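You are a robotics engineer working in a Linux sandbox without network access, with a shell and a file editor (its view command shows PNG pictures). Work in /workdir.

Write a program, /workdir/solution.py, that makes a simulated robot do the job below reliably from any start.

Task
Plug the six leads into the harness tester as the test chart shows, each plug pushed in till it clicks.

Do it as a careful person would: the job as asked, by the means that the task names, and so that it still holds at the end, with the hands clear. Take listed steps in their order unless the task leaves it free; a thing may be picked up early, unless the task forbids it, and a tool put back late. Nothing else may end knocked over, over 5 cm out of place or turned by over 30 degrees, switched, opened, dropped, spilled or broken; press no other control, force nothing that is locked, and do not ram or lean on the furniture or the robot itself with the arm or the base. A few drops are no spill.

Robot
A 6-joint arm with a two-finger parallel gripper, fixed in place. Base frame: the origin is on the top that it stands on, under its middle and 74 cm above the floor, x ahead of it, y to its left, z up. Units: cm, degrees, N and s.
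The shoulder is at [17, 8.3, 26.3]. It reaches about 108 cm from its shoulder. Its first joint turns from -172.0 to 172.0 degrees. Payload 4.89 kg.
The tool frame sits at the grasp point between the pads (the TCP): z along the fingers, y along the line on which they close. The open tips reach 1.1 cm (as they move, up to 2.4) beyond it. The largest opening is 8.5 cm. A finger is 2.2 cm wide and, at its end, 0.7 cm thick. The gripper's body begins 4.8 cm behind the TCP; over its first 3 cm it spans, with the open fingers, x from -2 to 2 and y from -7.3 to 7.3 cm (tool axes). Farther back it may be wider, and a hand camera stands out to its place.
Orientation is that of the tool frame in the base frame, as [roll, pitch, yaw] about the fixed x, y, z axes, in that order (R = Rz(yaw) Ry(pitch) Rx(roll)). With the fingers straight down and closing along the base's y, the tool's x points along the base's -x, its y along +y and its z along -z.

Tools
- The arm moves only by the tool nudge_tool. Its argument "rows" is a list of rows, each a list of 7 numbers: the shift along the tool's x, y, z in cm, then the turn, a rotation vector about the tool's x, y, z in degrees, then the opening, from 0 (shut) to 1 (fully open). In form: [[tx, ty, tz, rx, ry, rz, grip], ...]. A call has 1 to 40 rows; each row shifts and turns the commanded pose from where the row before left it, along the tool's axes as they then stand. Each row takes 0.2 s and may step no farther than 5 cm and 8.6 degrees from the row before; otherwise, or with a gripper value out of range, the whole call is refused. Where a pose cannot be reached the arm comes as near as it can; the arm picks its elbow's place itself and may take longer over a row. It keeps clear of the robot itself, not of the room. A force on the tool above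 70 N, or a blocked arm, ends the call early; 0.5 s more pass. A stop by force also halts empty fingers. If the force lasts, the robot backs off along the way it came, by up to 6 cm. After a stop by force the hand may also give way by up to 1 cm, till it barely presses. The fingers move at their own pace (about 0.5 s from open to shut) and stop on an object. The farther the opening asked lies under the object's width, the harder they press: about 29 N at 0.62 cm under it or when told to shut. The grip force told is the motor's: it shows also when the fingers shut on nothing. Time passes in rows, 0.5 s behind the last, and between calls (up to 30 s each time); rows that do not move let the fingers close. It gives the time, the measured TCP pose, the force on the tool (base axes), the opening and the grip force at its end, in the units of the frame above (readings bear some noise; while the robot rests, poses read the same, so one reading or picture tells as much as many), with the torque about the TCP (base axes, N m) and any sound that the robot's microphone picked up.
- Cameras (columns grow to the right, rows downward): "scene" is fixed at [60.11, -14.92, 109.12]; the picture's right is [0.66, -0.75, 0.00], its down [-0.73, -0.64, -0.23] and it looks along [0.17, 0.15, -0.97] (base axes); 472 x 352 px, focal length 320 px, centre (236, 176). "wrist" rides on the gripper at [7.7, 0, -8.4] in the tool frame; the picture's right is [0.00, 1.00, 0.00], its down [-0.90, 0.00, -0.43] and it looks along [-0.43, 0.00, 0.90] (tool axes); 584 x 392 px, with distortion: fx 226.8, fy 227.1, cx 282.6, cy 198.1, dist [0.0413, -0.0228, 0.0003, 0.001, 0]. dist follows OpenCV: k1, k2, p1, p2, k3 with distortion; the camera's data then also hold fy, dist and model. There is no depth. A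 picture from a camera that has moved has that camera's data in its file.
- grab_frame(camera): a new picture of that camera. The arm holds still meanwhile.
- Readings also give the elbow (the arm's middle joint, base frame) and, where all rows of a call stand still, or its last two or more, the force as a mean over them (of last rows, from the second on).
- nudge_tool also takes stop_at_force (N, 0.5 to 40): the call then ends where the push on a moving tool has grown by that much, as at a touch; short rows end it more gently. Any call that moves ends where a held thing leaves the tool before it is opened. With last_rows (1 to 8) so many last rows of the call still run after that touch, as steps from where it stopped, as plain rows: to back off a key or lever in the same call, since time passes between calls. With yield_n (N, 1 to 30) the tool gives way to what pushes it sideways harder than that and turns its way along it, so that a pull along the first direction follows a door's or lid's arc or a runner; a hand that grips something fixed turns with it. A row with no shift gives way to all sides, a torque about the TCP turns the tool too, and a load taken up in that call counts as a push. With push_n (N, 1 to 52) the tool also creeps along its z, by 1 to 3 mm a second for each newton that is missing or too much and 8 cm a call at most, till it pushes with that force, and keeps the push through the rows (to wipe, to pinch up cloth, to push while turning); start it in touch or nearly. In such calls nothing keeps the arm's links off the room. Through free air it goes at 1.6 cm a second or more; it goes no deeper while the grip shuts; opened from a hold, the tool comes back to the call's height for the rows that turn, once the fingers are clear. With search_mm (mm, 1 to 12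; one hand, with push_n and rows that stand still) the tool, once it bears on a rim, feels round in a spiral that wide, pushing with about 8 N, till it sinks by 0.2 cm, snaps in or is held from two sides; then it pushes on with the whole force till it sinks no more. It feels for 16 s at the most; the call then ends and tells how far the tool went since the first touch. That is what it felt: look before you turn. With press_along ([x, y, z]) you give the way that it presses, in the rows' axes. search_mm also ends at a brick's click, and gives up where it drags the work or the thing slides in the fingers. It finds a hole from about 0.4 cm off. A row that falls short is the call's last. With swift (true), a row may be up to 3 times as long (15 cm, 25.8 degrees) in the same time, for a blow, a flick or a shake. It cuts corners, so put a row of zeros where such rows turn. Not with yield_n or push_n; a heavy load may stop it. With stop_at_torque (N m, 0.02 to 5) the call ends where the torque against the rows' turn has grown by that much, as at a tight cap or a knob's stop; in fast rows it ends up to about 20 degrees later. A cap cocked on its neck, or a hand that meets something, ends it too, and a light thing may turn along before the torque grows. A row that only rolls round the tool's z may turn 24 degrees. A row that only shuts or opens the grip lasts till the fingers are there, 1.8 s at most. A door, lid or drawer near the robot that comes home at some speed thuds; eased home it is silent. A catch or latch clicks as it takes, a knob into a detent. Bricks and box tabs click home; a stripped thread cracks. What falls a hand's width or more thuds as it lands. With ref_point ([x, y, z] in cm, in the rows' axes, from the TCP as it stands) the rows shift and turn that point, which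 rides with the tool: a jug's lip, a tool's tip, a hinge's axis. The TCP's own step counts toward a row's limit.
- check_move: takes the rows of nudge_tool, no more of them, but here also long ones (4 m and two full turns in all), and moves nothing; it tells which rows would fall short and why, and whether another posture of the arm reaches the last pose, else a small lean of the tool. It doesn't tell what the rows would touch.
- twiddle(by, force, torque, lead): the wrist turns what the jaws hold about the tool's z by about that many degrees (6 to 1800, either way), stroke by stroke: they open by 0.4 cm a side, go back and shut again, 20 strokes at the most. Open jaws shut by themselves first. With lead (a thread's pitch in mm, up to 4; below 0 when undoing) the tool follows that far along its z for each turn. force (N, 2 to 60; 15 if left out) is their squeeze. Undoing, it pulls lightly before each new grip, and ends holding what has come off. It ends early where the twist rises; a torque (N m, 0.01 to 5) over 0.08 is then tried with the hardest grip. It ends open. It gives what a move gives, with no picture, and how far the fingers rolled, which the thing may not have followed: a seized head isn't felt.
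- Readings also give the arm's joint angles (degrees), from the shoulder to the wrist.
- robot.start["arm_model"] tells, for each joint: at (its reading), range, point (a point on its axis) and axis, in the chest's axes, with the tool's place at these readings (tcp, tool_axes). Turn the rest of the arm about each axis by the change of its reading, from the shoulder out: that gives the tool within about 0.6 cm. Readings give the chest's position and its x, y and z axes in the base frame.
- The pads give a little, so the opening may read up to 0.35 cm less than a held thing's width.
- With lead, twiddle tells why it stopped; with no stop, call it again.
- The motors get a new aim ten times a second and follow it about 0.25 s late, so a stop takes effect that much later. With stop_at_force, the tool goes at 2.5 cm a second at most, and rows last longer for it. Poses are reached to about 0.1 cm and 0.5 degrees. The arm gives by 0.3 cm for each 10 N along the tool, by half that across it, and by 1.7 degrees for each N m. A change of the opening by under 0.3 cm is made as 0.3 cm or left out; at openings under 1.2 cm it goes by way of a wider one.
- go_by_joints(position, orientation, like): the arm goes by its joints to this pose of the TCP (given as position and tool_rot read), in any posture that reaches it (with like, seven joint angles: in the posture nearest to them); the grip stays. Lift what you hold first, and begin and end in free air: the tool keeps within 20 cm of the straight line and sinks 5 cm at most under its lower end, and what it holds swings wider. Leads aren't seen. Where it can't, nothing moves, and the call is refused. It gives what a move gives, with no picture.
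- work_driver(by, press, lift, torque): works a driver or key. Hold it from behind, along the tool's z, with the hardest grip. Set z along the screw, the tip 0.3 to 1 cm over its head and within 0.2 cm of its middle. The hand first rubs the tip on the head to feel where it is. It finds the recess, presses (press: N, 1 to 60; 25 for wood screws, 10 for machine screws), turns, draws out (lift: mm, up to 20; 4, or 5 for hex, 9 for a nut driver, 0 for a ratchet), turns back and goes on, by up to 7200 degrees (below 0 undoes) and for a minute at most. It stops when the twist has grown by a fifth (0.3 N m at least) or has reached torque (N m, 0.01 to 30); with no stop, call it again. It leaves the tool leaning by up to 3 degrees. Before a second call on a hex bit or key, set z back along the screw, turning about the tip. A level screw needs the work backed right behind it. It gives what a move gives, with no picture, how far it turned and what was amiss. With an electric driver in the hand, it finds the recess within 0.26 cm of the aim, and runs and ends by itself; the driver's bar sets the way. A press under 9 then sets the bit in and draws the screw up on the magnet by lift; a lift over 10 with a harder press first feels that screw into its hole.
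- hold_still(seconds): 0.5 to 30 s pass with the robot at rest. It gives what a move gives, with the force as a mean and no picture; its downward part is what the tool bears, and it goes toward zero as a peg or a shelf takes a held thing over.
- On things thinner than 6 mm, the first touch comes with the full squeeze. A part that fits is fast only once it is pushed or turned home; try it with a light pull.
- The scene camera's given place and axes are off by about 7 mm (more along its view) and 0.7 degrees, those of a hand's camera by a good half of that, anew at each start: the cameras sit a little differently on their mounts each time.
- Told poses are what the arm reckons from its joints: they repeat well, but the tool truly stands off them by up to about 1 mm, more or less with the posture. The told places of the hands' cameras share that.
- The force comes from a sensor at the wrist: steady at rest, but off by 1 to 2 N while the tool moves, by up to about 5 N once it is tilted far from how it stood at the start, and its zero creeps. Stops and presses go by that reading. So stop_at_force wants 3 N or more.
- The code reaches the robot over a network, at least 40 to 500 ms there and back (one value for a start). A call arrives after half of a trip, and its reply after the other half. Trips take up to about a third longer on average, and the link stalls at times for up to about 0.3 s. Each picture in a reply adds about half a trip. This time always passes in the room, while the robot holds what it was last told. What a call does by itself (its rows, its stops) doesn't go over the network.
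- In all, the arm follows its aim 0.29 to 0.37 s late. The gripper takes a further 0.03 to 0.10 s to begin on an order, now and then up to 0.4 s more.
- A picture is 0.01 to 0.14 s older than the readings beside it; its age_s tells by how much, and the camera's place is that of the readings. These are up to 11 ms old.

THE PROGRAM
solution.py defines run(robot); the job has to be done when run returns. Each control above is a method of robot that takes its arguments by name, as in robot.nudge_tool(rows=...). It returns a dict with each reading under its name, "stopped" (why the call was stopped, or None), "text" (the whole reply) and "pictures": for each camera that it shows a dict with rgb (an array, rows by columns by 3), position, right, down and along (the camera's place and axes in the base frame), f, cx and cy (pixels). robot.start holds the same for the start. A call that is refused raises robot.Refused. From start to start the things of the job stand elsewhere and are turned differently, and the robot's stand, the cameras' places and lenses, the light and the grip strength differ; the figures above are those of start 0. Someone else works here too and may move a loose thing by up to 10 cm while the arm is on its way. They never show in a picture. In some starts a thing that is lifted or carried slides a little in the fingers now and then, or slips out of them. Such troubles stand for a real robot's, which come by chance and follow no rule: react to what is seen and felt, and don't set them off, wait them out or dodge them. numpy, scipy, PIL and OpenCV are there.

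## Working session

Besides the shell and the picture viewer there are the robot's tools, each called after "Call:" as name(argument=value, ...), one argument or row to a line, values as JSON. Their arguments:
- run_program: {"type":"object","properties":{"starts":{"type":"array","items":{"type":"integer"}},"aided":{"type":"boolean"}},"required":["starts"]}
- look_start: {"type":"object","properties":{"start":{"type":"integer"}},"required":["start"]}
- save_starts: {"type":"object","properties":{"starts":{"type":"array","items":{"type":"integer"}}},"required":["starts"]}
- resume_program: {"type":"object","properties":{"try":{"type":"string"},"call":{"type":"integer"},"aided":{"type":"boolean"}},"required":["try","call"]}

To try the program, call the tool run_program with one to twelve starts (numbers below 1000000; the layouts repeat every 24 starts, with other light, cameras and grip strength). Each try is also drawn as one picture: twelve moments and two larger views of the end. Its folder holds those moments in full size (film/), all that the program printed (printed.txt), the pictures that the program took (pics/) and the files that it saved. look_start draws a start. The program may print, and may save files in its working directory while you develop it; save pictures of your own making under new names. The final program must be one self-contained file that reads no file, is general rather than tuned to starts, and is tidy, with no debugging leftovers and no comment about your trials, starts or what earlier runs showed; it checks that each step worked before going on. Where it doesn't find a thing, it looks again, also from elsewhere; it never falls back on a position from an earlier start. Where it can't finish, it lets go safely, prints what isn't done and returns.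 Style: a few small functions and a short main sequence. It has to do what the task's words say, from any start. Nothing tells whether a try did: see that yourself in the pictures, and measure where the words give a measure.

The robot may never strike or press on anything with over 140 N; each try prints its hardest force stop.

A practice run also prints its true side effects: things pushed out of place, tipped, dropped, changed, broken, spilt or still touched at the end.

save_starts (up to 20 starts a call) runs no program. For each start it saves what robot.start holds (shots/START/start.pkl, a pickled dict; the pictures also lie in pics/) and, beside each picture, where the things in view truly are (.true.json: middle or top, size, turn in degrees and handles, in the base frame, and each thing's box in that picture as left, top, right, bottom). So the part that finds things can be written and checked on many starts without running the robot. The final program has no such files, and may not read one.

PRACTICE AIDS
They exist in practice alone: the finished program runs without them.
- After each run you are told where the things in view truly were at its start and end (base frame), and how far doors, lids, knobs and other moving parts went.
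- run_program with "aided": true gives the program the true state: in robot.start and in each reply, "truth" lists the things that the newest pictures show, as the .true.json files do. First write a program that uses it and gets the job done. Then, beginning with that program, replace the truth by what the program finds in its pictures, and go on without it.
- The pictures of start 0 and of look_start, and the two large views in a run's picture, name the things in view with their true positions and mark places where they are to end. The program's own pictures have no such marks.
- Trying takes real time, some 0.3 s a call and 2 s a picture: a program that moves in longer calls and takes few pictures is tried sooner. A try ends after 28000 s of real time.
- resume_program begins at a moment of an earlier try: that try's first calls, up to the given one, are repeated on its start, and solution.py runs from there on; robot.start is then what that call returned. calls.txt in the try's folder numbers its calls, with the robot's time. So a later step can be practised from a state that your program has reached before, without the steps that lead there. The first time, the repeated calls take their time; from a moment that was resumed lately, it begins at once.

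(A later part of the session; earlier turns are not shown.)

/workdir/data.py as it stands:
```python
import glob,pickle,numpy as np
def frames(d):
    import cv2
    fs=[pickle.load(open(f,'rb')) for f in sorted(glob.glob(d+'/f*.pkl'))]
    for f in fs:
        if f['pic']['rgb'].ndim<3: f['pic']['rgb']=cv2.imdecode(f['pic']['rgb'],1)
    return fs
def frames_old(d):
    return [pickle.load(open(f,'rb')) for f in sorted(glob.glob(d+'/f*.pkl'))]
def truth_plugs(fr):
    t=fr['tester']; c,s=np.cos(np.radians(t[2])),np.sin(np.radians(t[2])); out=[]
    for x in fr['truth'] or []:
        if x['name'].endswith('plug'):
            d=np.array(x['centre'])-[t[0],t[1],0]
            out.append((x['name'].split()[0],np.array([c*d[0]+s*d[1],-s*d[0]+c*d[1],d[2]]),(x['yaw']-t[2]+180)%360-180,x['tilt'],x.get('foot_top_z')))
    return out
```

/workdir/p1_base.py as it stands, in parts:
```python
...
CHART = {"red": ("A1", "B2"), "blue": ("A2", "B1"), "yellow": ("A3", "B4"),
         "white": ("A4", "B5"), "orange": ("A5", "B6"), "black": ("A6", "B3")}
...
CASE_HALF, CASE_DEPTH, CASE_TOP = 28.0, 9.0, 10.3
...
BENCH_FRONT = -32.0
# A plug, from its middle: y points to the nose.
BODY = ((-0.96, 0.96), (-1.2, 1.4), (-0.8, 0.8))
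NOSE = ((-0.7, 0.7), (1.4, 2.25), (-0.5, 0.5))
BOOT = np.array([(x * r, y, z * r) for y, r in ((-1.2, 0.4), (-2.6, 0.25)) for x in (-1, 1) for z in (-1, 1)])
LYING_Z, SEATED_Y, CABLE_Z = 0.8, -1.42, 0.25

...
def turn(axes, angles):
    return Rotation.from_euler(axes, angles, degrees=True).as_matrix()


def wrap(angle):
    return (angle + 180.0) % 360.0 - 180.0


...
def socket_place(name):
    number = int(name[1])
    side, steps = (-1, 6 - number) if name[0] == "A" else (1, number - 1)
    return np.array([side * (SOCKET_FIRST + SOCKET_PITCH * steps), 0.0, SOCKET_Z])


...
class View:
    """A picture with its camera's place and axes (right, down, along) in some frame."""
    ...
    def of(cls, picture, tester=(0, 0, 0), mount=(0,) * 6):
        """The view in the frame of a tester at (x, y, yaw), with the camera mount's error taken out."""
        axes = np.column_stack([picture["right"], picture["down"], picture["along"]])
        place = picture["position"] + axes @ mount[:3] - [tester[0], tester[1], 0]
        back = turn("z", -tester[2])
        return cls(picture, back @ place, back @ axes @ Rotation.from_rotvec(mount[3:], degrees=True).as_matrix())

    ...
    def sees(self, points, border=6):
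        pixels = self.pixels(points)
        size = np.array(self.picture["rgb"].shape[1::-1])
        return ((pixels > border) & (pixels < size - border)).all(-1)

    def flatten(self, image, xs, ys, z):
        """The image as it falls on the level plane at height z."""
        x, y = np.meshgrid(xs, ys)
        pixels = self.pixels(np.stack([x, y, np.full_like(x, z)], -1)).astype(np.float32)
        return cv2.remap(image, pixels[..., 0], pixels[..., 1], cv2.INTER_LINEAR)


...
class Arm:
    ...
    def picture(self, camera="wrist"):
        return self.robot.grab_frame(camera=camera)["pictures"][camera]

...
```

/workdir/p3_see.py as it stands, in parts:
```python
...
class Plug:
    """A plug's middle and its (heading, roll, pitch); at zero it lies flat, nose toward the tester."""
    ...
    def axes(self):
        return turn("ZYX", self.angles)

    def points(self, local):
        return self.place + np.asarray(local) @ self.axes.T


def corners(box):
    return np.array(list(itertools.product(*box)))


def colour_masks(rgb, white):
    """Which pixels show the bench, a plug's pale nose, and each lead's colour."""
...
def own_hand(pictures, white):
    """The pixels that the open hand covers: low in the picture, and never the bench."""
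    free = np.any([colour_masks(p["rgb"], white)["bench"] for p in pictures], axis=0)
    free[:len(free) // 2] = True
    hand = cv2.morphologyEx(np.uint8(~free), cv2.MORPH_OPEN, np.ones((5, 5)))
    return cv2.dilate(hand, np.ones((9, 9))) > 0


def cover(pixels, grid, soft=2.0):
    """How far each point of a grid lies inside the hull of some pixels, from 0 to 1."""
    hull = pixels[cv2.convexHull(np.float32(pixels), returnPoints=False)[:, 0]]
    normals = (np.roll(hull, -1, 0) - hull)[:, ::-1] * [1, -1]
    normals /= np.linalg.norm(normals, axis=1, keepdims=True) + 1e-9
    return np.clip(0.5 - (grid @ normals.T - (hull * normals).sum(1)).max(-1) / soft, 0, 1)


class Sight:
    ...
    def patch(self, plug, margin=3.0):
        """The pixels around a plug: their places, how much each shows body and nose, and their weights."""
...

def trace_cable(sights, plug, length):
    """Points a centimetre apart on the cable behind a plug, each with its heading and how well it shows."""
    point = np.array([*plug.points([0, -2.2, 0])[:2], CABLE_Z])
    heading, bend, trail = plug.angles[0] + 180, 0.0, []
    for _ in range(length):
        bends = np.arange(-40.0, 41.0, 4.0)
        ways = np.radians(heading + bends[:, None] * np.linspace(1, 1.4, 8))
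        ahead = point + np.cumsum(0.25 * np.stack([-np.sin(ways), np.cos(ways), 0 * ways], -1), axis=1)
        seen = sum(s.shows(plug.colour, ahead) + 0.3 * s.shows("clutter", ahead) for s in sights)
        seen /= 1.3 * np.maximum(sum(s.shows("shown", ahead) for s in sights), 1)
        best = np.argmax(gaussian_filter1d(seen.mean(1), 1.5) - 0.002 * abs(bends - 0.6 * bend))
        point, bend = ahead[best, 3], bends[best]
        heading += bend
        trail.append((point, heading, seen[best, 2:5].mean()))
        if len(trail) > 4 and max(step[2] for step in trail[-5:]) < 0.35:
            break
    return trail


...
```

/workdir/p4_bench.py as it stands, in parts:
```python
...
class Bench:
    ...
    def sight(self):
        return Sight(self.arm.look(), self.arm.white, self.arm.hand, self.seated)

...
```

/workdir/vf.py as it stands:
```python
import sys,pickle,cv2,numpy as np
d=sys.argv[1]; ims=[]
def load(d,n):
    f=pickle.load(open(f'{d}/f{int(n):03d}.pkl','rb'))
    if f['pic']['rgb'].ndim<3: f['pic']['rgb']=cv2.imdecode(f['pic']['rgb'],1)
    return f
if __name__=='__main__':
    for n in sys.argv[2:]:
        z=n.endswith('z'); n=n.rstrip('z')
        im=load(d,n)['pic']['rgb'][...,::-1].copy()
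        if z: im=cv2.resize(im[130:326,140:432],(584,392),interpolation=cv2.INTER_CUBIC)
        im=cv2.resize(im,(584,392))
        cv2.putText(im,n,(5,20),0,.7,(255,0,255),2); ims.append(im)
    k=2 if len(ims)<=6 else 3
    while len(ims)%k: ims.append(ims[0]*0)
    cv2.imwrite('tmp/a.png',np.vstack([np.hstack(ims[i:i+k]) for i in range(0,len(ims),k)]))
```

View /workdir/tmp/a.png

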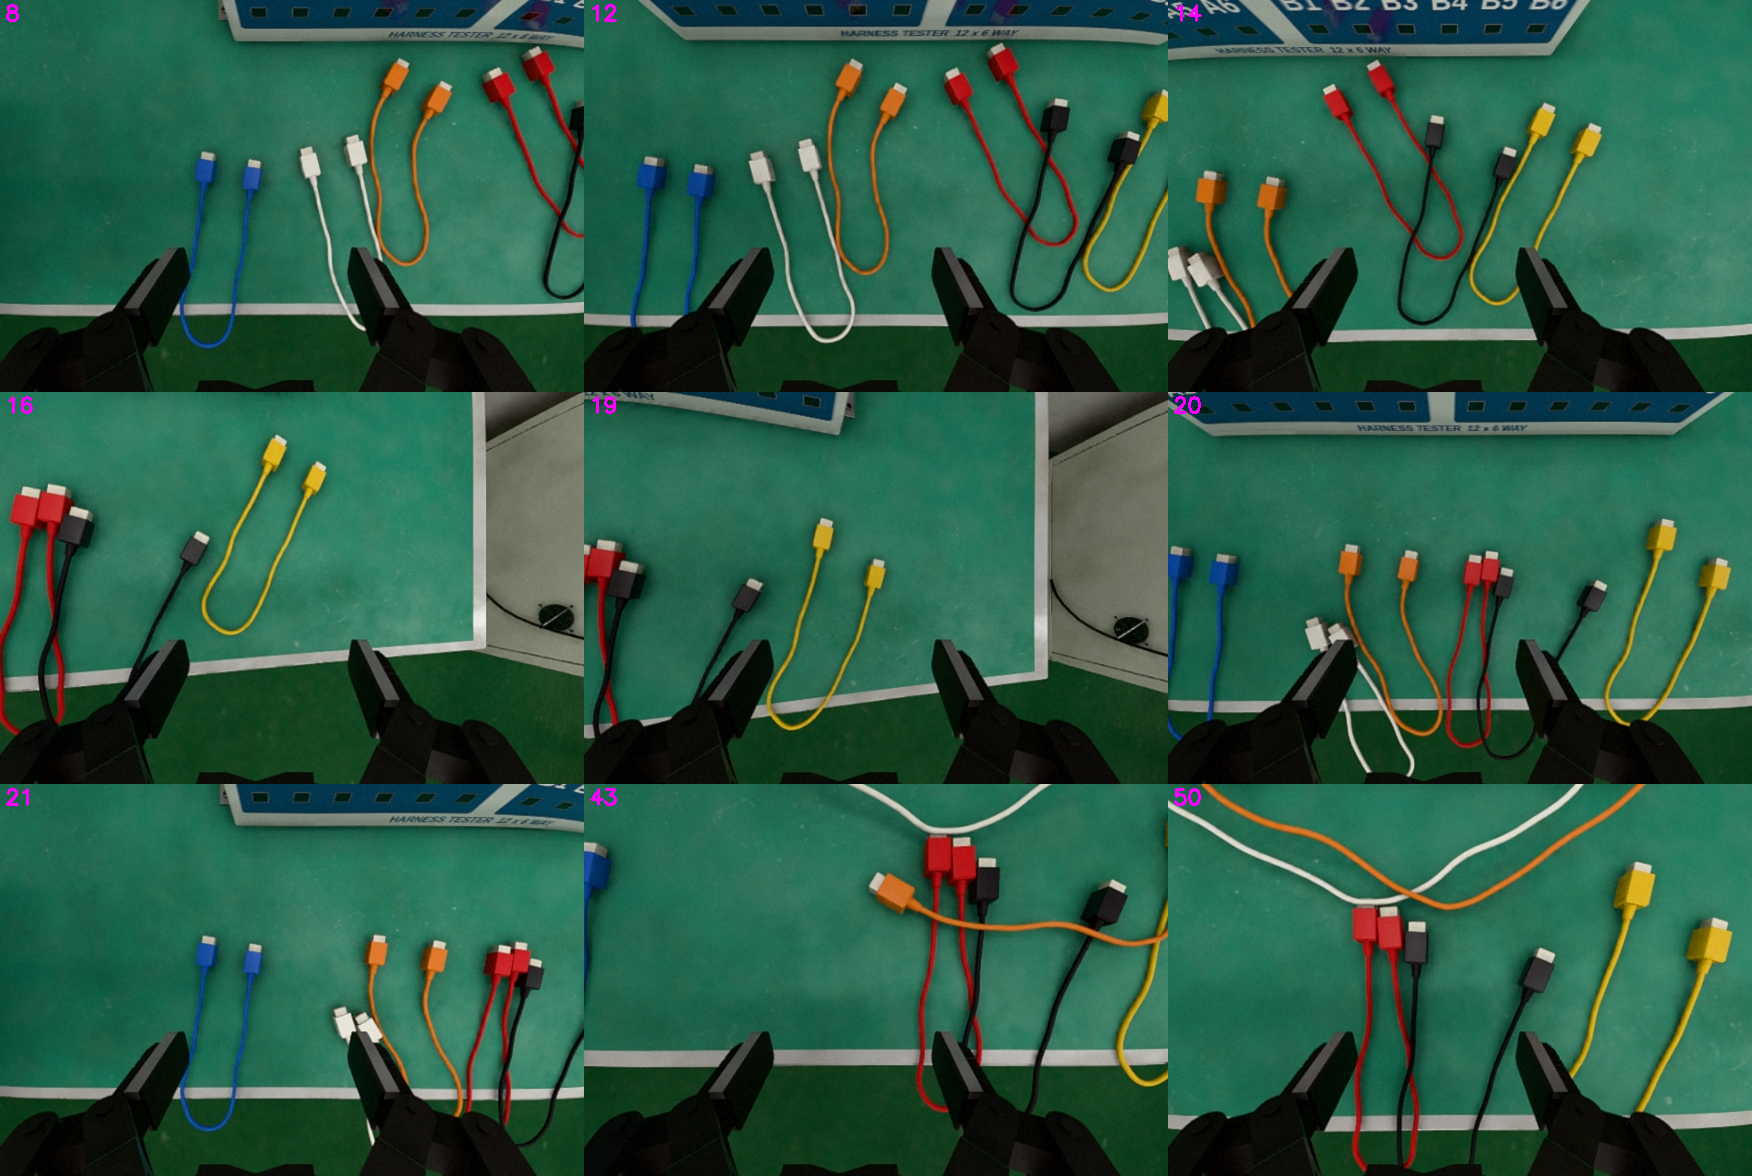

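```bash
cd /workdir; python vf.py runs/012_start0 29z 30z 40z 70z 71z 76z 81z 91z 69; cat > edge.py <<'E'
import sys
exec(open('p1_base.py').read()+open('p2_tester.py').read()+open('p3_see.py').read())
from data import *
import glob
for d in sorted(glob.glob('runs/01[01]_start*')):
    fs=frames(d); T,M,W=fs[-1]['tester'],fs[-1]['mount'],fs[-1]['white']
    out=[]
    for f in fs[7:9]:
        v=View.of(f['pic'],T,M); m=colour_masks(f['pic']['rgb'],W)
        xs=v.place[0]+np.r_[-2:2:.1]; ys=np.arange(-45,-20,.1)
        fl=v.flatten(np.float32(m['nose']),xs,ys,0).mean(1); k=np.where(fl>.5)[0]
        out.append((ys[k.min()].round(1),ys[k.max()].round(1)) if len(k) else None)
    print(d,T.round(1),out)
E
python edge.py
```

```text
runs/010_start19 [15.4 51.  90. ] [(np.float64(-32.3), np.float64(-32.1)), (np.float64(-32.5), np.float64(-32.1))]
runs/010_start8 [ 45.5 -23.7 135.1] [(np.float64(-32.8), np.float64(-32.0)), None]
runs/011_start10 [76.1 19.4 -0.1] [(np.float64(-33.6), np.float64(-32.2)), (np.float64(-33.4), np.float64(-32.1))]
runs/011_start15 [76.  19.5  0. ] [(np.float64(-33.4), np.float64(-32.1)), (np.float64(-33.3), np.float64(-32.1))]
runs/011_start17 [76.  19.6 -0. ] [(np.float64(-32.8), np.float64(-32.1)), (np.float64(-32.6), np.float64(-32.1))]
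runs/011_start21 [15.4 51.1 89.9] [None, None]
runs/011_start4 [75.9 19.5 -0.1] [(np.float64(-32.3), np.float64(-32.0)), None]
runs/011_start9 [76.1 19.6 -0. ] [(np.float64(-33.5), np.float64(-32.2)), (np.float64(-33.4), np.float64(-32.1))]
```

View /workdir/tmp/a.png

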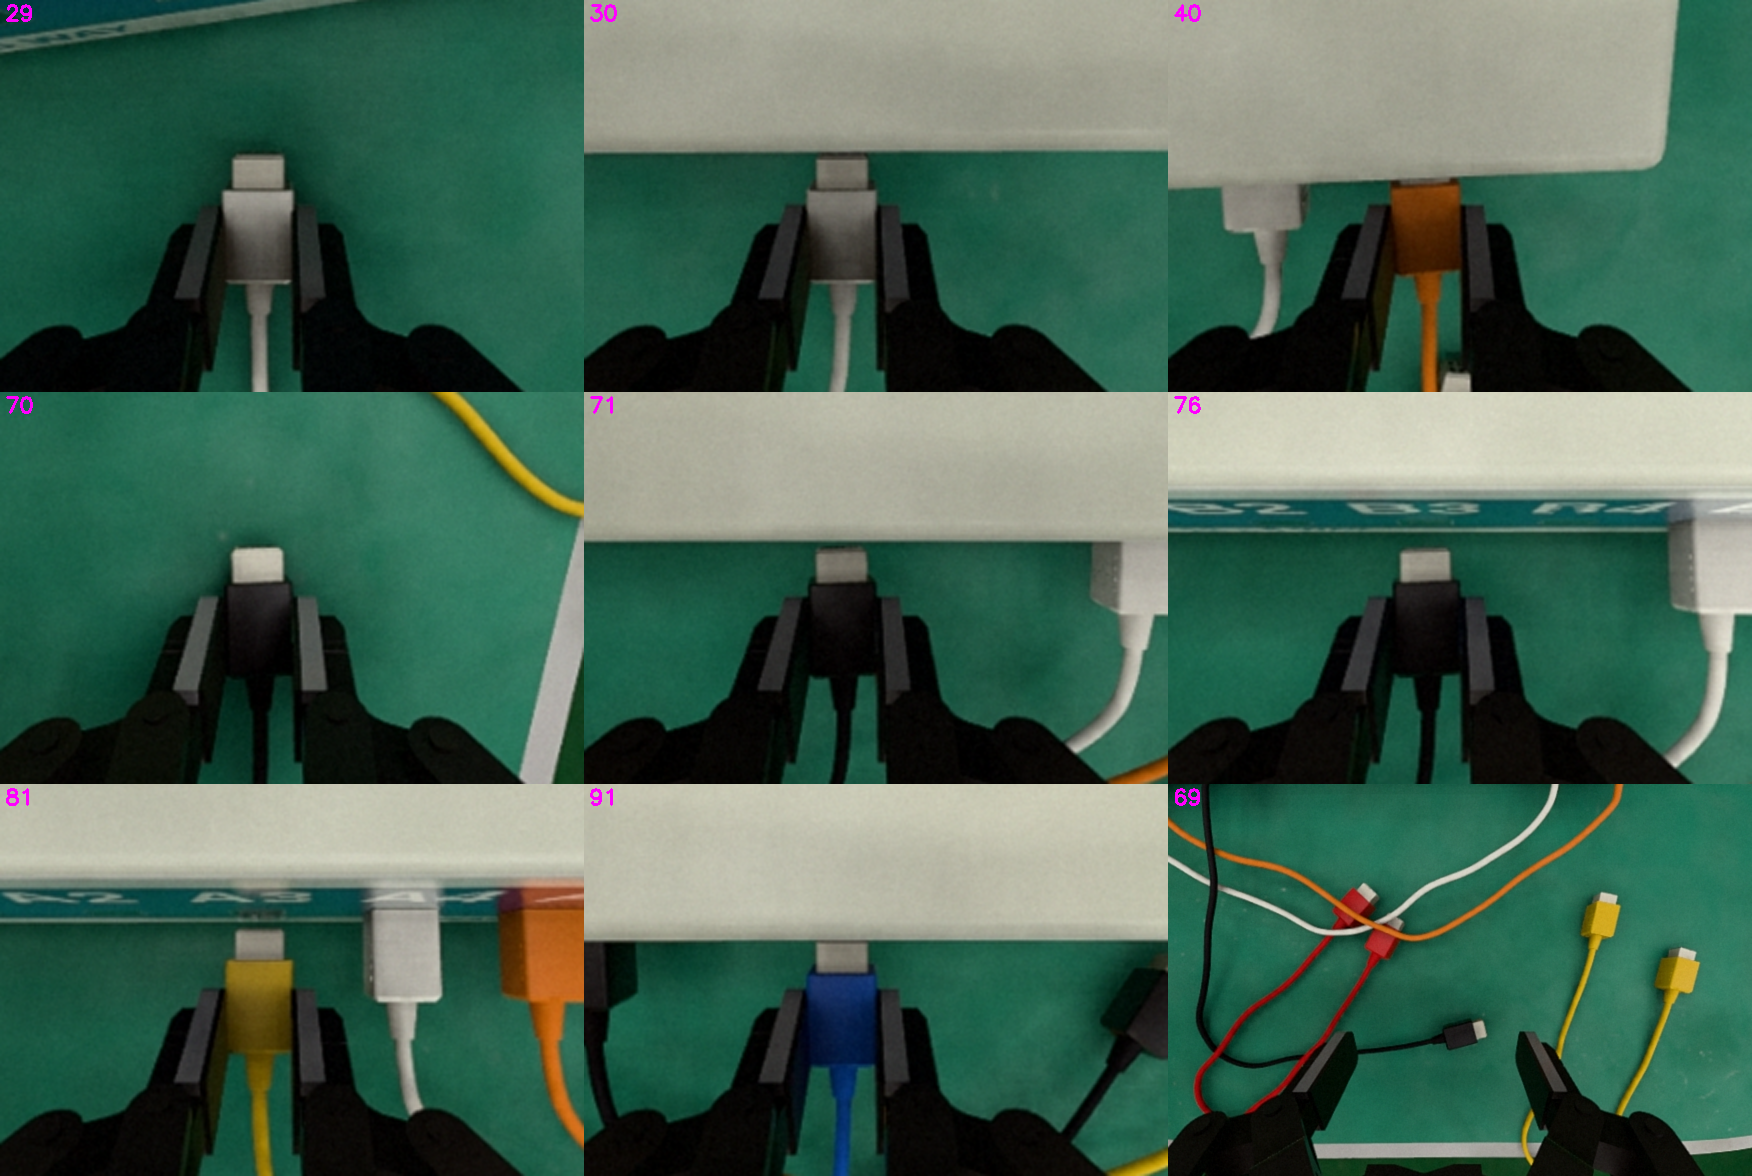

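```bash
cd /workdir
python - <<'E'
s=open('p3_see.py').read()
a=s.index("def cover("); b=s.index("def trace_cable(")
new='''def cover(pixels, grid, bloom=0.0):
    """How far each point of a grid lies inside the hull of some pixels, from 0 to 1."""
    hull = pixels[cv2.convexHull(np.float32(pixels), returnPoints=False)[:, 0]]
    normals = (np.roll(hull, -1, 0) - hull)[:, ::-1] * [1, -1]
    normals /= np.linalg.norm(normals, axis=1, keepdims=True) + 1e-9
    outside = (normals @ grid.T - (hull * normals).sum(1)[:, None]).max(0)
    return np.clip(0.5 + (bloom - outside) / 2, 0, 1)


class Sight:
    """A view sorted by colour. What the hand, the tester and seated plugs cover is left out."""

    def __init__(self, view, white, hidden, seated=()):
        self.view = view
        pic = view.picture
        self.grid = np.stack(np.meshgrid(*map(np.arange, pic["rgb"].shape[1::-1])), -1).astype(float)
        lens = np.array([[pic["f"], 0, pic["cx"]], [0, pic["fy"], pic["cy"]], [0, 0, 1]])
        flat = cv2.undistortPoints(self.grid.reshape(-1, 1, 2), lens, np.array(pic["dist"])).reshape(self.grid.shape)
        rays = np.dstack([flat, np.ones(flat.shape[:2])]) @ view.axes.T
        front = view.place[1] - view.place[2] * rays[..., 1] / np.minimum(rays[..., 2], -1e-3)
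        shown = ~hidden & (front > BENCH_FRONT) & (front < 20) & ((flat ** 2).sum(-1) < 2.2)
        boxes = [((-CASE_HALF - 0.4, -0.15, -1), (CASE_HALF + 0.4, 25, CASE_TOP + 0.3))]
        boxes += [(socket_place(name) - [1.2, 2.9, 1.1], socket_place(name) + [1.2, 0, 1.1]) for name in seated]
        for box in boxes:
            ends = [(np.array(corner) - view.place) / (rays + 1e-9) for corner in box]
            shown &= np.minimum(*ends).max(-1).clip(0) >= np.maximum(*ends).min(-1)
        masks = colour_masks(pic["rgb"], white)
        masks.update(shown=shown, clutter=~masks["bench"])
        self.masks = {name: cv2.GaussianBlur(np.float32(mask & shown), (0, 0), 0.7) for name, mask in masks.items()}

    def shows(self, name, points):
        """How much of a mask lies in line with each point."""
        pixels = self.view.pixels(points)
        return map_coordinates(self.masks[name], [pixels[..., 1], pixels[..., 0]], order=1)


class Patch:
    """The pixels of a sight around a plug, to compare poses of that plug with."""

    def __init__(self, sight, plug):
        self.view = view = sight.view
        middle = view.pixels(plug.place)
        half = 3.2 * view.picture["f"] / max((plug.place - view.place) @ view.axes[:, 2], 4.0)
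        (left, top), (right, bottom) = np.maximum([middle - half, middle + half], 0).astype(int)
        step = 1 + int(half > 45)
        window = np.s_[top:bottom:step, left:right:step]
        self.grid = sight.grid[window].reshape(-1, 2)
        self.body, self.nose, bench, shown = (sight.masks[name][window].ravel()
                                              for name in (plug.colour, "nose", "bench", "shown"))
        self.weight = np.maximum(np.minimum(self.body + self.nose + bench, 1), 0.25) * (shown > 0.9)
        self.pale = plug.colour == "white"

    def draw(self, plug, bloom):
        """How much the plug's body and its nose would cover each pixel."""
        body, boot, nose = (cover(self.view.pixels(plug.points(part)), self.grid, bloom) for part in (BODY, BOOT, NOSE))
        body = np.maximum(body, boot)
        if self.pale:
            return np.maximum(body, nose), self.nose
        if (self.view.place - plug.place) @ plug.axes[:, 1] > NOSE[0, 1]:
            return body * (1 - nose), nose
        return body, nose * (1 - body)

    def misses(self, plug, bloom):
        body, nose = self.draw(plug, bloom)
        return np.r_[self.weight * (body - self.body), 0.7 * self.weight * (nose - self.nose)]

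    def match(self, plug, bloom):
        """About 0.9 where a plug lies just so, and under 0.5 where none does."""
        body, nose = self.draw(plug, bloom)
        near = cover(self.view.pixels(plug.points(corners(((-1.3, 1.3), (-2.2, 2.7), (-0.8, 0.8))))), self.grid)
        wrong = near * (abs(body - self.body) + 1.5 * np.maximum(nose - self.nose, 0))
        return (self.weight * (body - wrong)).sum() / max(body.sum(), 30.0)


def fit_plug(sights, plug, free=("across", "along", "heading")):
    """Fit the named coordinates of a plug, and the pictures' bloom, to its outline in the sights."""
    patches = [Patch(sight, plug) for sight in sights]
    names = ("across", "along", "up", "heading", "roll", "pitch")
    spread = np.diag([1, 1, 1, 30, 30, 30.0])[[names.index(name) for name in free]]

    def moved(change):
        shift, swing = np.split(change[1:] @ spread, 2)
        return Plug(plug.colour, plug.points(shift), wrap(plug.angles + swing)), 3 * change[0]

    def misses(change):
        return np.concatenate([patch.misses(*moved(change)) for patch in patches] + [3 * change])

    fitted, bloom = moved(least_squares(misses, np.zeros(len(free) + 1), xtol=3e-3, ftol=2e-4, max_nfev=20).x)
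    fitted.match = np.mean([patch.match(fitted, bloom) for patch in patches])
    return fitted


@functools.lru_cache
def plug_stencils(heading):
    """Weights for a lead's colour and for pale pixels that add up to 1 over a plug lying with this heading."""
    grid = np.stack(np.meshgrid(*[np.arange(-24, 25) * CELL] * 2), -1) @ turn("z", heading)[:2, :2]
    x, y = abs(grid[..., 0]), grid[..., 1]
    body, nose = (x < 0.95) & (y > -1.2) & (y < 1.4), (x < 0.7) & (y > 1.5) & (y < 2.25)
    boot = (x < 0.3) & (y > -3.2) & (y < -1.2)
    bare = ((x > 0.6) & (x < 1.2) & (y > -2.8) & (y < -1.7)) | ((x < 0.7) & (y > 2.7) & (y < 3.3))
    own = 0.55 * body / body.sum() + 0.2 * boot / boot.sum() - 0.3 * bare / bare.sum()
    return np.float32(own), np.float32(0.25 * nose / nose.sum())


def guess_plugs(sight, colour, near, span):
    """Rough poses of up to four plugs within some span of a place."""
    xs, ys = np.array(near)[:2, None] + np.arange(-span - 3.6, span + 3.6, CELL)
    own = sight.view.flatten(sight.masks[colour], xs, ys, 1.2)
    rows, columns = np.nonzero(cv2.GaussianBlur(own, (0, 0), 0.6 / CELL)[24:-24, 24:-24] > 0.5)
    if not len(rows):
        return []
    xs, ys = xs[columns.min():columns.max() + 49], ys[rows.min():rows.max() + 49]
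    flats = [sight.view.flatten(sight.masks[name], xs, ys, 1.2) for name in (colour, "nose")]
    headings = np.arange(-180, 180, 15)
    scores = np.array([sum(cv2.matchTemplate(flat, stencil, cv2.TM_CCORR)
                           for flat, stencil in zip(flats, plug_stencils(heading))) for heading in headings])
    heading, y, x = np.meshgrid(headings, ys[24:-24], xs[24:-24], indexing="ij")
    guesses = []
    while len(guesses) < 4 and scores.max() > 0.5:
        at = np.unravel_index(scores.argmax(), scores.shape)
        guesses.append(Plug(colour, np.array([x[at], y[at], LYING_Z]), np.array([heading[at], 0.0, 0.0])))
        apart = np.hypot(x[0] - x[at], y[0] - y[at])
        scores[(apart < 1.4) & (abs(wrap(headings - heading[at])) < 100)[:, None, None]] = 0
        if not 0.75 > guesses[-1].match:
            scores[:, apart < 1.4] = 0
    return guesses


def find_plugs(sights, colour, near=None, span=30.0):
    """The plugs of one colour that the sights show together, the clearest first."""
    guesses = [guess for sight in sights
               for guess in guess_plugs(sight, colour, sight.view.place if near is None else near, span)]
    return distinct([fit_plug(sights, guess) for guess in guesses])


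def distinct(plugs):
    """The two best of some finds that are not the same plug."""
    kept = []
    for plug in sorted(plugs, key=lambda plug: -plug.match):
        if plug.match > 0.4 and all(np.linalg.norm(plug.place - other.place) > 1.6 for other in kept):
            kept.append(plug)
    return kept[:2]


'''
new=new.replace('''        guesses.append(Plug(colour, np.array([x[at], y[at], LYING_Z]), np.array([heading[at], 0.0, 0.0])))
''','''        guesses.append(Plug(colour, np.array([x[at], y[at], LYING_Z]), np.array([heading[at], 0.0, 0.0]), scores[at]))
''').replace('''        if not 0.75 > guesses[-1].match:
''','''        if guesses[-1].match > 0.85 and colour != "white":
''')
s=s[:a]+new+s[b:]
s=s.replace('''def corners(box):
    return np.array(list(itertools.product(*box)))


''','')
open('p3_see.py','w').write(s)
s=open('p1_base.py').read()
s=s.replace("BODY = ((-0.96, 0.96), (-1.2, 1.4), (-0.8, 0.8))\nNOSE = ((-0.7, 0.7), (1.4, 2.25), (-0.5, 0.5))","BODY = np.array(list(itertools.product((-0.96, 0.96), (-1.2, 1.4), (-0.8, 0.8))))\nNOSE = np.array(list(itertools.product((-0.7, 0.7), (1.4, 2.25), (-0.5, 0.5))))")
s=s.replace("LYING_Z, SEATED_Y, CABLE_Z = 0.8, -1.42, 0.25","LYING_Z, SEATED_Y, CABLE_Z, CABLE_LENGTH = 0.8, -1.42, 0.25, 39.0\nCELL = 0.15")
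s=s.replace('''def wrap(angle):''','''def corners(box):
    return np.array(list(itertools.product(*box)))


def wrap(angle):''')
open('p1_base.py','w').write(s)
E
cat > tv.py <<'E'
import sys,time,glob
exec(open('p1_base.py').read()+open('p2_tester.py').read()+open('p3_see.py').read())
np.set_printoptions(suppress=True)
from data import *
for d in sys.argv[1:]:
    fs=frames(d); T,M,W=fs[-1]['tester'],fs[-1]['mount'],fs[-1]['white']
    hand=own_hand([f['pic'] for f in fs[:7]],W)
    errs=[];t0=time.time();n=0
    for i,f in enumerate(fs):
        if i<7 or f['reply']['grip_width']<8: continue
        s=Sight(View.of(f['pic'],T,M),W,hand,f['seated'])
        for c in CHART:
            if c=='black' or list(f['seated'].values()).count(c)==2: continue
            ps=find_plugs([s],c); n+=1
            tr=[t for t in truth_plugs(f) if t[0]==c and t[1][2]<4]
            for p in ps:
                t=min(tr,key=lambda t:np.linalg.norm(t[1]-p.place)) if tr else (c,np.zeros(3),0)
                e=turn('z',-t[2])@(p.place-t[1]); ey=wrap(p.angles[0]-t[2])
                dist=np.linalg.norm(p.place-s.view.place)
                if np.hypot(*e[:2])>.5 or abs(ey)>12: print(i+1,c,'BAD',p.place.round(1),e.round(1),round(ey),round(p.match,2),round(dist))
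                else: errs.append((e[0],e[1],ey,p.match,dist))
            for t in tr:
                pl=Plug(c,t[1],np.array([t[2],0,0]))
                if s.view.sees(pl.place,25) and np.linalg.norm(pl.place-s.view.place)<36 and not any(np.linalg.norm(p.place-t[1])<.8 for p in ps):
                    if s.shows('shown',pl.points([[0,-1.5,0],[0,0,0],[0,2,0]])).min()>.9: print(i+1,c,'MISSED',t[1].round(1),round(Patch(s,pl).match(pl,0),2))
    e=np.array(errs); print(d,len(e),'mean',e.mean(0).round(2),'sd',e.std(0).round(2),'match pct',np.percentile(e[:,3],[5,25,50]).round(2),'t',round((time.time()-t0)/n,2))
E
OMP_NUM_THREADS=1 python tv.py runs/012_start0
```

```text
14 white BAD [-13.6 -24.4   0.8] [ 0.9 -0.7  0. ] 46 0.83 41
15 red BAD [  4.5 -17.1   0.8] [ 1.1 -0.2  0. ] 18 0.73 28
15 red MISSED [  3.4 -16.7   0.8] 0.68
15 red MISSED [  5.4 -16.3   0.8] 0.68
15 white BAD [-13.2 -24.3   0.8] [-0.9  1.   0. ] 46 0.81 37
15 white MISSED [-11.9 -24.6   0.8] 0.63
16 red BAD [  4.3 -17.    0.8] [ 1.  -0.1  0. ] 23 0.74 32
16 red MISSED [  3.4 -16.7   0.8] 0.64
16 red MISSED [  5.4 -16.3   0.8] 0.6
17 red BAD [  4.4 -17.    0.8] [ 1.  -0.1  0. ] 24 0.74 32
17 red MISSED [  5.4 -16.3   0.8] 0.62
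19 red BAD [  4.9 -16.7   0.8] [-0.4 -0.5  0. ] 16 0.73 34
20 red BAD [  5.2 -16.8   0.8] [-0.1 -0.5  0. ] 8 0.74 28
20 red MISSED [  3.4 -16.7   0.8] 0.69
21 red BAD [  5.2 -16.9   0.8] [-0.1 -0.6  0. ] 15 0.77 39
21 white BAD [-14.7 -23.5   0.8] [0.1 0.5 0. ] 169 0.69 29
22 red BAD [  4.6 -16.6   0.8] [-0.8 -0.4  0. ] -37 0.83 34
22 red MISSED [  3.4 -16.7   0.8] 0.67
22 red MISSED [  5.4 -16.3   0.8] 0.7
23 red MISSED [  3.4 -16.7   0.8] 0.67
24 red MISSED [  5.4 -16.3   0.8] 0.69
24 white BAD [-12.9 -24.2   0.8] [-0.6  0.9  0. ] -149 0.78 21
24 white MISSED [-11.9 -24.6   0.8] 0.75
26 red BAD [  4.5 -16.5   0.8] [-0.9 -0.1  0. ] -17 0.71 33
26 red MISSED [  3.4 -15.6   0.8] 0.59
26 red MISSED [  5.4 -16.3   0.8] 0.55
27 red BAD [  4.1 -16.4   0.8] [ 0.7 -0.8  0. ] -131 0.76 26
27 red MISSED [  3.4 -15.6   0.8] 0.62
28 red BAD [  4.7 -16.    0.8] [-0.7  0.3  0. ] -25 0.66 22
28 red MISSED [  3.4 -15.6   0.8] 0.63
36 red BAD [  4.1 -15.9   0.8] [ 0.6 -0.3  0. ] -7 0.75 29
36 red MISSED [  5.4 -16.3   0.8] 0.54
38 red BAD [  4.  -15.8   0.8] [ 0.6 -0.2  0. ] -2 0.74 25
38 red MISSED [  5.4 -16.3   0.8] 0.48
41 red BAD [  4.  -16.    0.8] [ 0.6 -0.4  0. ] -10 0.77 29
41 red MISSED [  5.4 -16.3   0.8] 0.55
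43 red BAD [  4.4 -16.4   0.8] [-1.  0.  0.] -19 0.75 23
43 red MISSED [  3.4 -15.6   0.8] 0.64
43 red MISSED [  5.4 -16.3   0.8] 0.61
46 red BAD [  3.8 -16.    0.8] [ 0.4 -0.4  0. ] -4 0.78 27
46 red MISSED [  5.4 -16.3   0.8] 0.67
46 blue BAD [-25.5 -16.6   0.8] [0.3 0.  0. ] 53 0.61 41
48 red BAD [  4.1 -16.    0.8] [ 0.7 -0.3  0. ] -10 0.77 38
50 red MISSED [  5.4 -16.3   0.8] 0.74
51 red MISSED [  5.4 -16.3   0.8] 0.6
52 red BAD [  3.8 -16.    0.8] [ 0.4 -0.4  0. ] -6 0.76 27
52 red MISSED [  5.4 -16.2   0.8] 0.63
52 blue BAD [-26.3 -16.9   0.8] [-0.5 -0.4  0. ] 137 0.75 41
53 red MISSED [  5.4 -16.2   0.8] 0.63
54 red BAD [  4.4 -16.3   0.8] [-1.1  0.1  0. ] -22 0.79 38
55 red MISSED [  5.4 -16.2   0.8] 0.74
56 red BAD [  4.3 -16.2   0.8] [ 0.8 -0.6  0. ] -19 0.77 20
56 red MISSED [  3.4 -15.6   0.8] 0.67
56 red MISSED [  5.4 -16.2   0.8] 0.62
58 blue BAD [-25.7 -16.7   0.8] [0.1 0.  0. ] 44 0.59 41
60 red BAD [  4.6 -15.7   0.8] [ 0.5 -0.1  0. ] -9 0.77 20
62 red MISSED [  5.4 -15.4   0.8] 0.73
63 red MISSED [  7.5 -15.6   0.8] 0.7
64 red MISSED [  7.5 -15.6   0.8] 0.75
73 red MISSED [  7.6 -14.2   0.8] 0.19
74 yellow BAD [ 32.8 -17.9   0.8] [ 0.8 -0.4  0. ] -131 0.67 35
83 red BAD [  7.4 -14.3   0.8] [-0.1 -0.3  0. ] 79 0.52 25
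98 red MISSED [  6.3 -11.    0.9] 0.37
99 red MISSED [  6.3 -11.    0.9] 0.31
runs/012_start0 234 mean [ 0.07 -0.05 -0.13  0.83 28.97] sd [0.14 0.09 2.28 0.11 5.72] match pct [0.6  0.81 0.88] t 0.21
```

```bash
cd /workdir; python - <<'E'
s=open('p3_see.py').read()
s=s.replace("wrap(plug.angles + swing)), 3 * change[0]","wrap(plug.angles + swing)), np.tanh(3 * change[0]) * (\"up\" in free)")
open('p3_see.py','w').write(s)
E
OMP_NUM_THREADS=1 python tv.py runs/012_start0 | awk '{printf "%s | ", $0} END {print ""}' | fold -w 230; python vf.py runs/012_start0 50z 51z 23z 24z 20z 21z
```

```text
14 white BAD [-12.5 -24.9   0.8] [-0.7  0.2  0. ] 15 0.77 40 | 15 white BAD [-12.5 -24.7   0.8] [-0.6  0.3  0. ] 12 0.72 36 | 16 red MISSED [  5.4 -16.3   0.8] 0.6 | 17 red MISSED [  5.4 -16.3   0.8] 0.62 | 21 white BAD [-14.7 -23
.6   0.8] [0.1 0.4 0. ] 174 0.66 29 | 27 red BAD [  4.  -16.3   0.8] [ 0.5 -0.7  0. ] -132 0.75 26 | 27 red MISSED [  3.4 -15.6   0.8] 0.62 | 46 blue BAD [-26.  -16.6   0.8] [-0.2  0.   0. ] 67 0.68 41 | 48 red BAD [  4.  -15.8   
0.8] [ 0.5 -0.1  0. ] -6 0.68 38 | 52 blue BAD [-26.2 -16.9   0.8] [-0.3 -0.3  0. ] 137 0.71 41 | 54 red BAD [  4.  -15.8   0.8] [ 0.6 -0.1  0. ] -7 0.69 38 | 58 blue BAD [-25.9 -16.7   0.8] [-0.1 -0.1  0. ] 53 0.65 41 | 73 red MI
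SSED [  7.6 -14.2   0.8] 0.19 | 74 red MISSED [  7.6 -14.2   0.8] 0.35 | 74 yellow BAD [ 32.7 -17.8   0.8] [ 0.7 -0.3  0. ] -131 0.69 35 | 83 red BAD [  7.4 -14.3   0.8] [-0.1 -0.2  0. ] 79 0.54 25 | 98 red MISSED [  6.3 -11.    0
.9] 0.37 | 99 red MISSED [  6.3 -11.    0.9] 0.31 | runs/012_start0 274 mean [ 0.07 -0.04 -0.06  0.8  28.75] sd [0.12 0.06 1.84 0.11 5.71] match pct [0.59 0.72 0.85] t 0.23 | 
```

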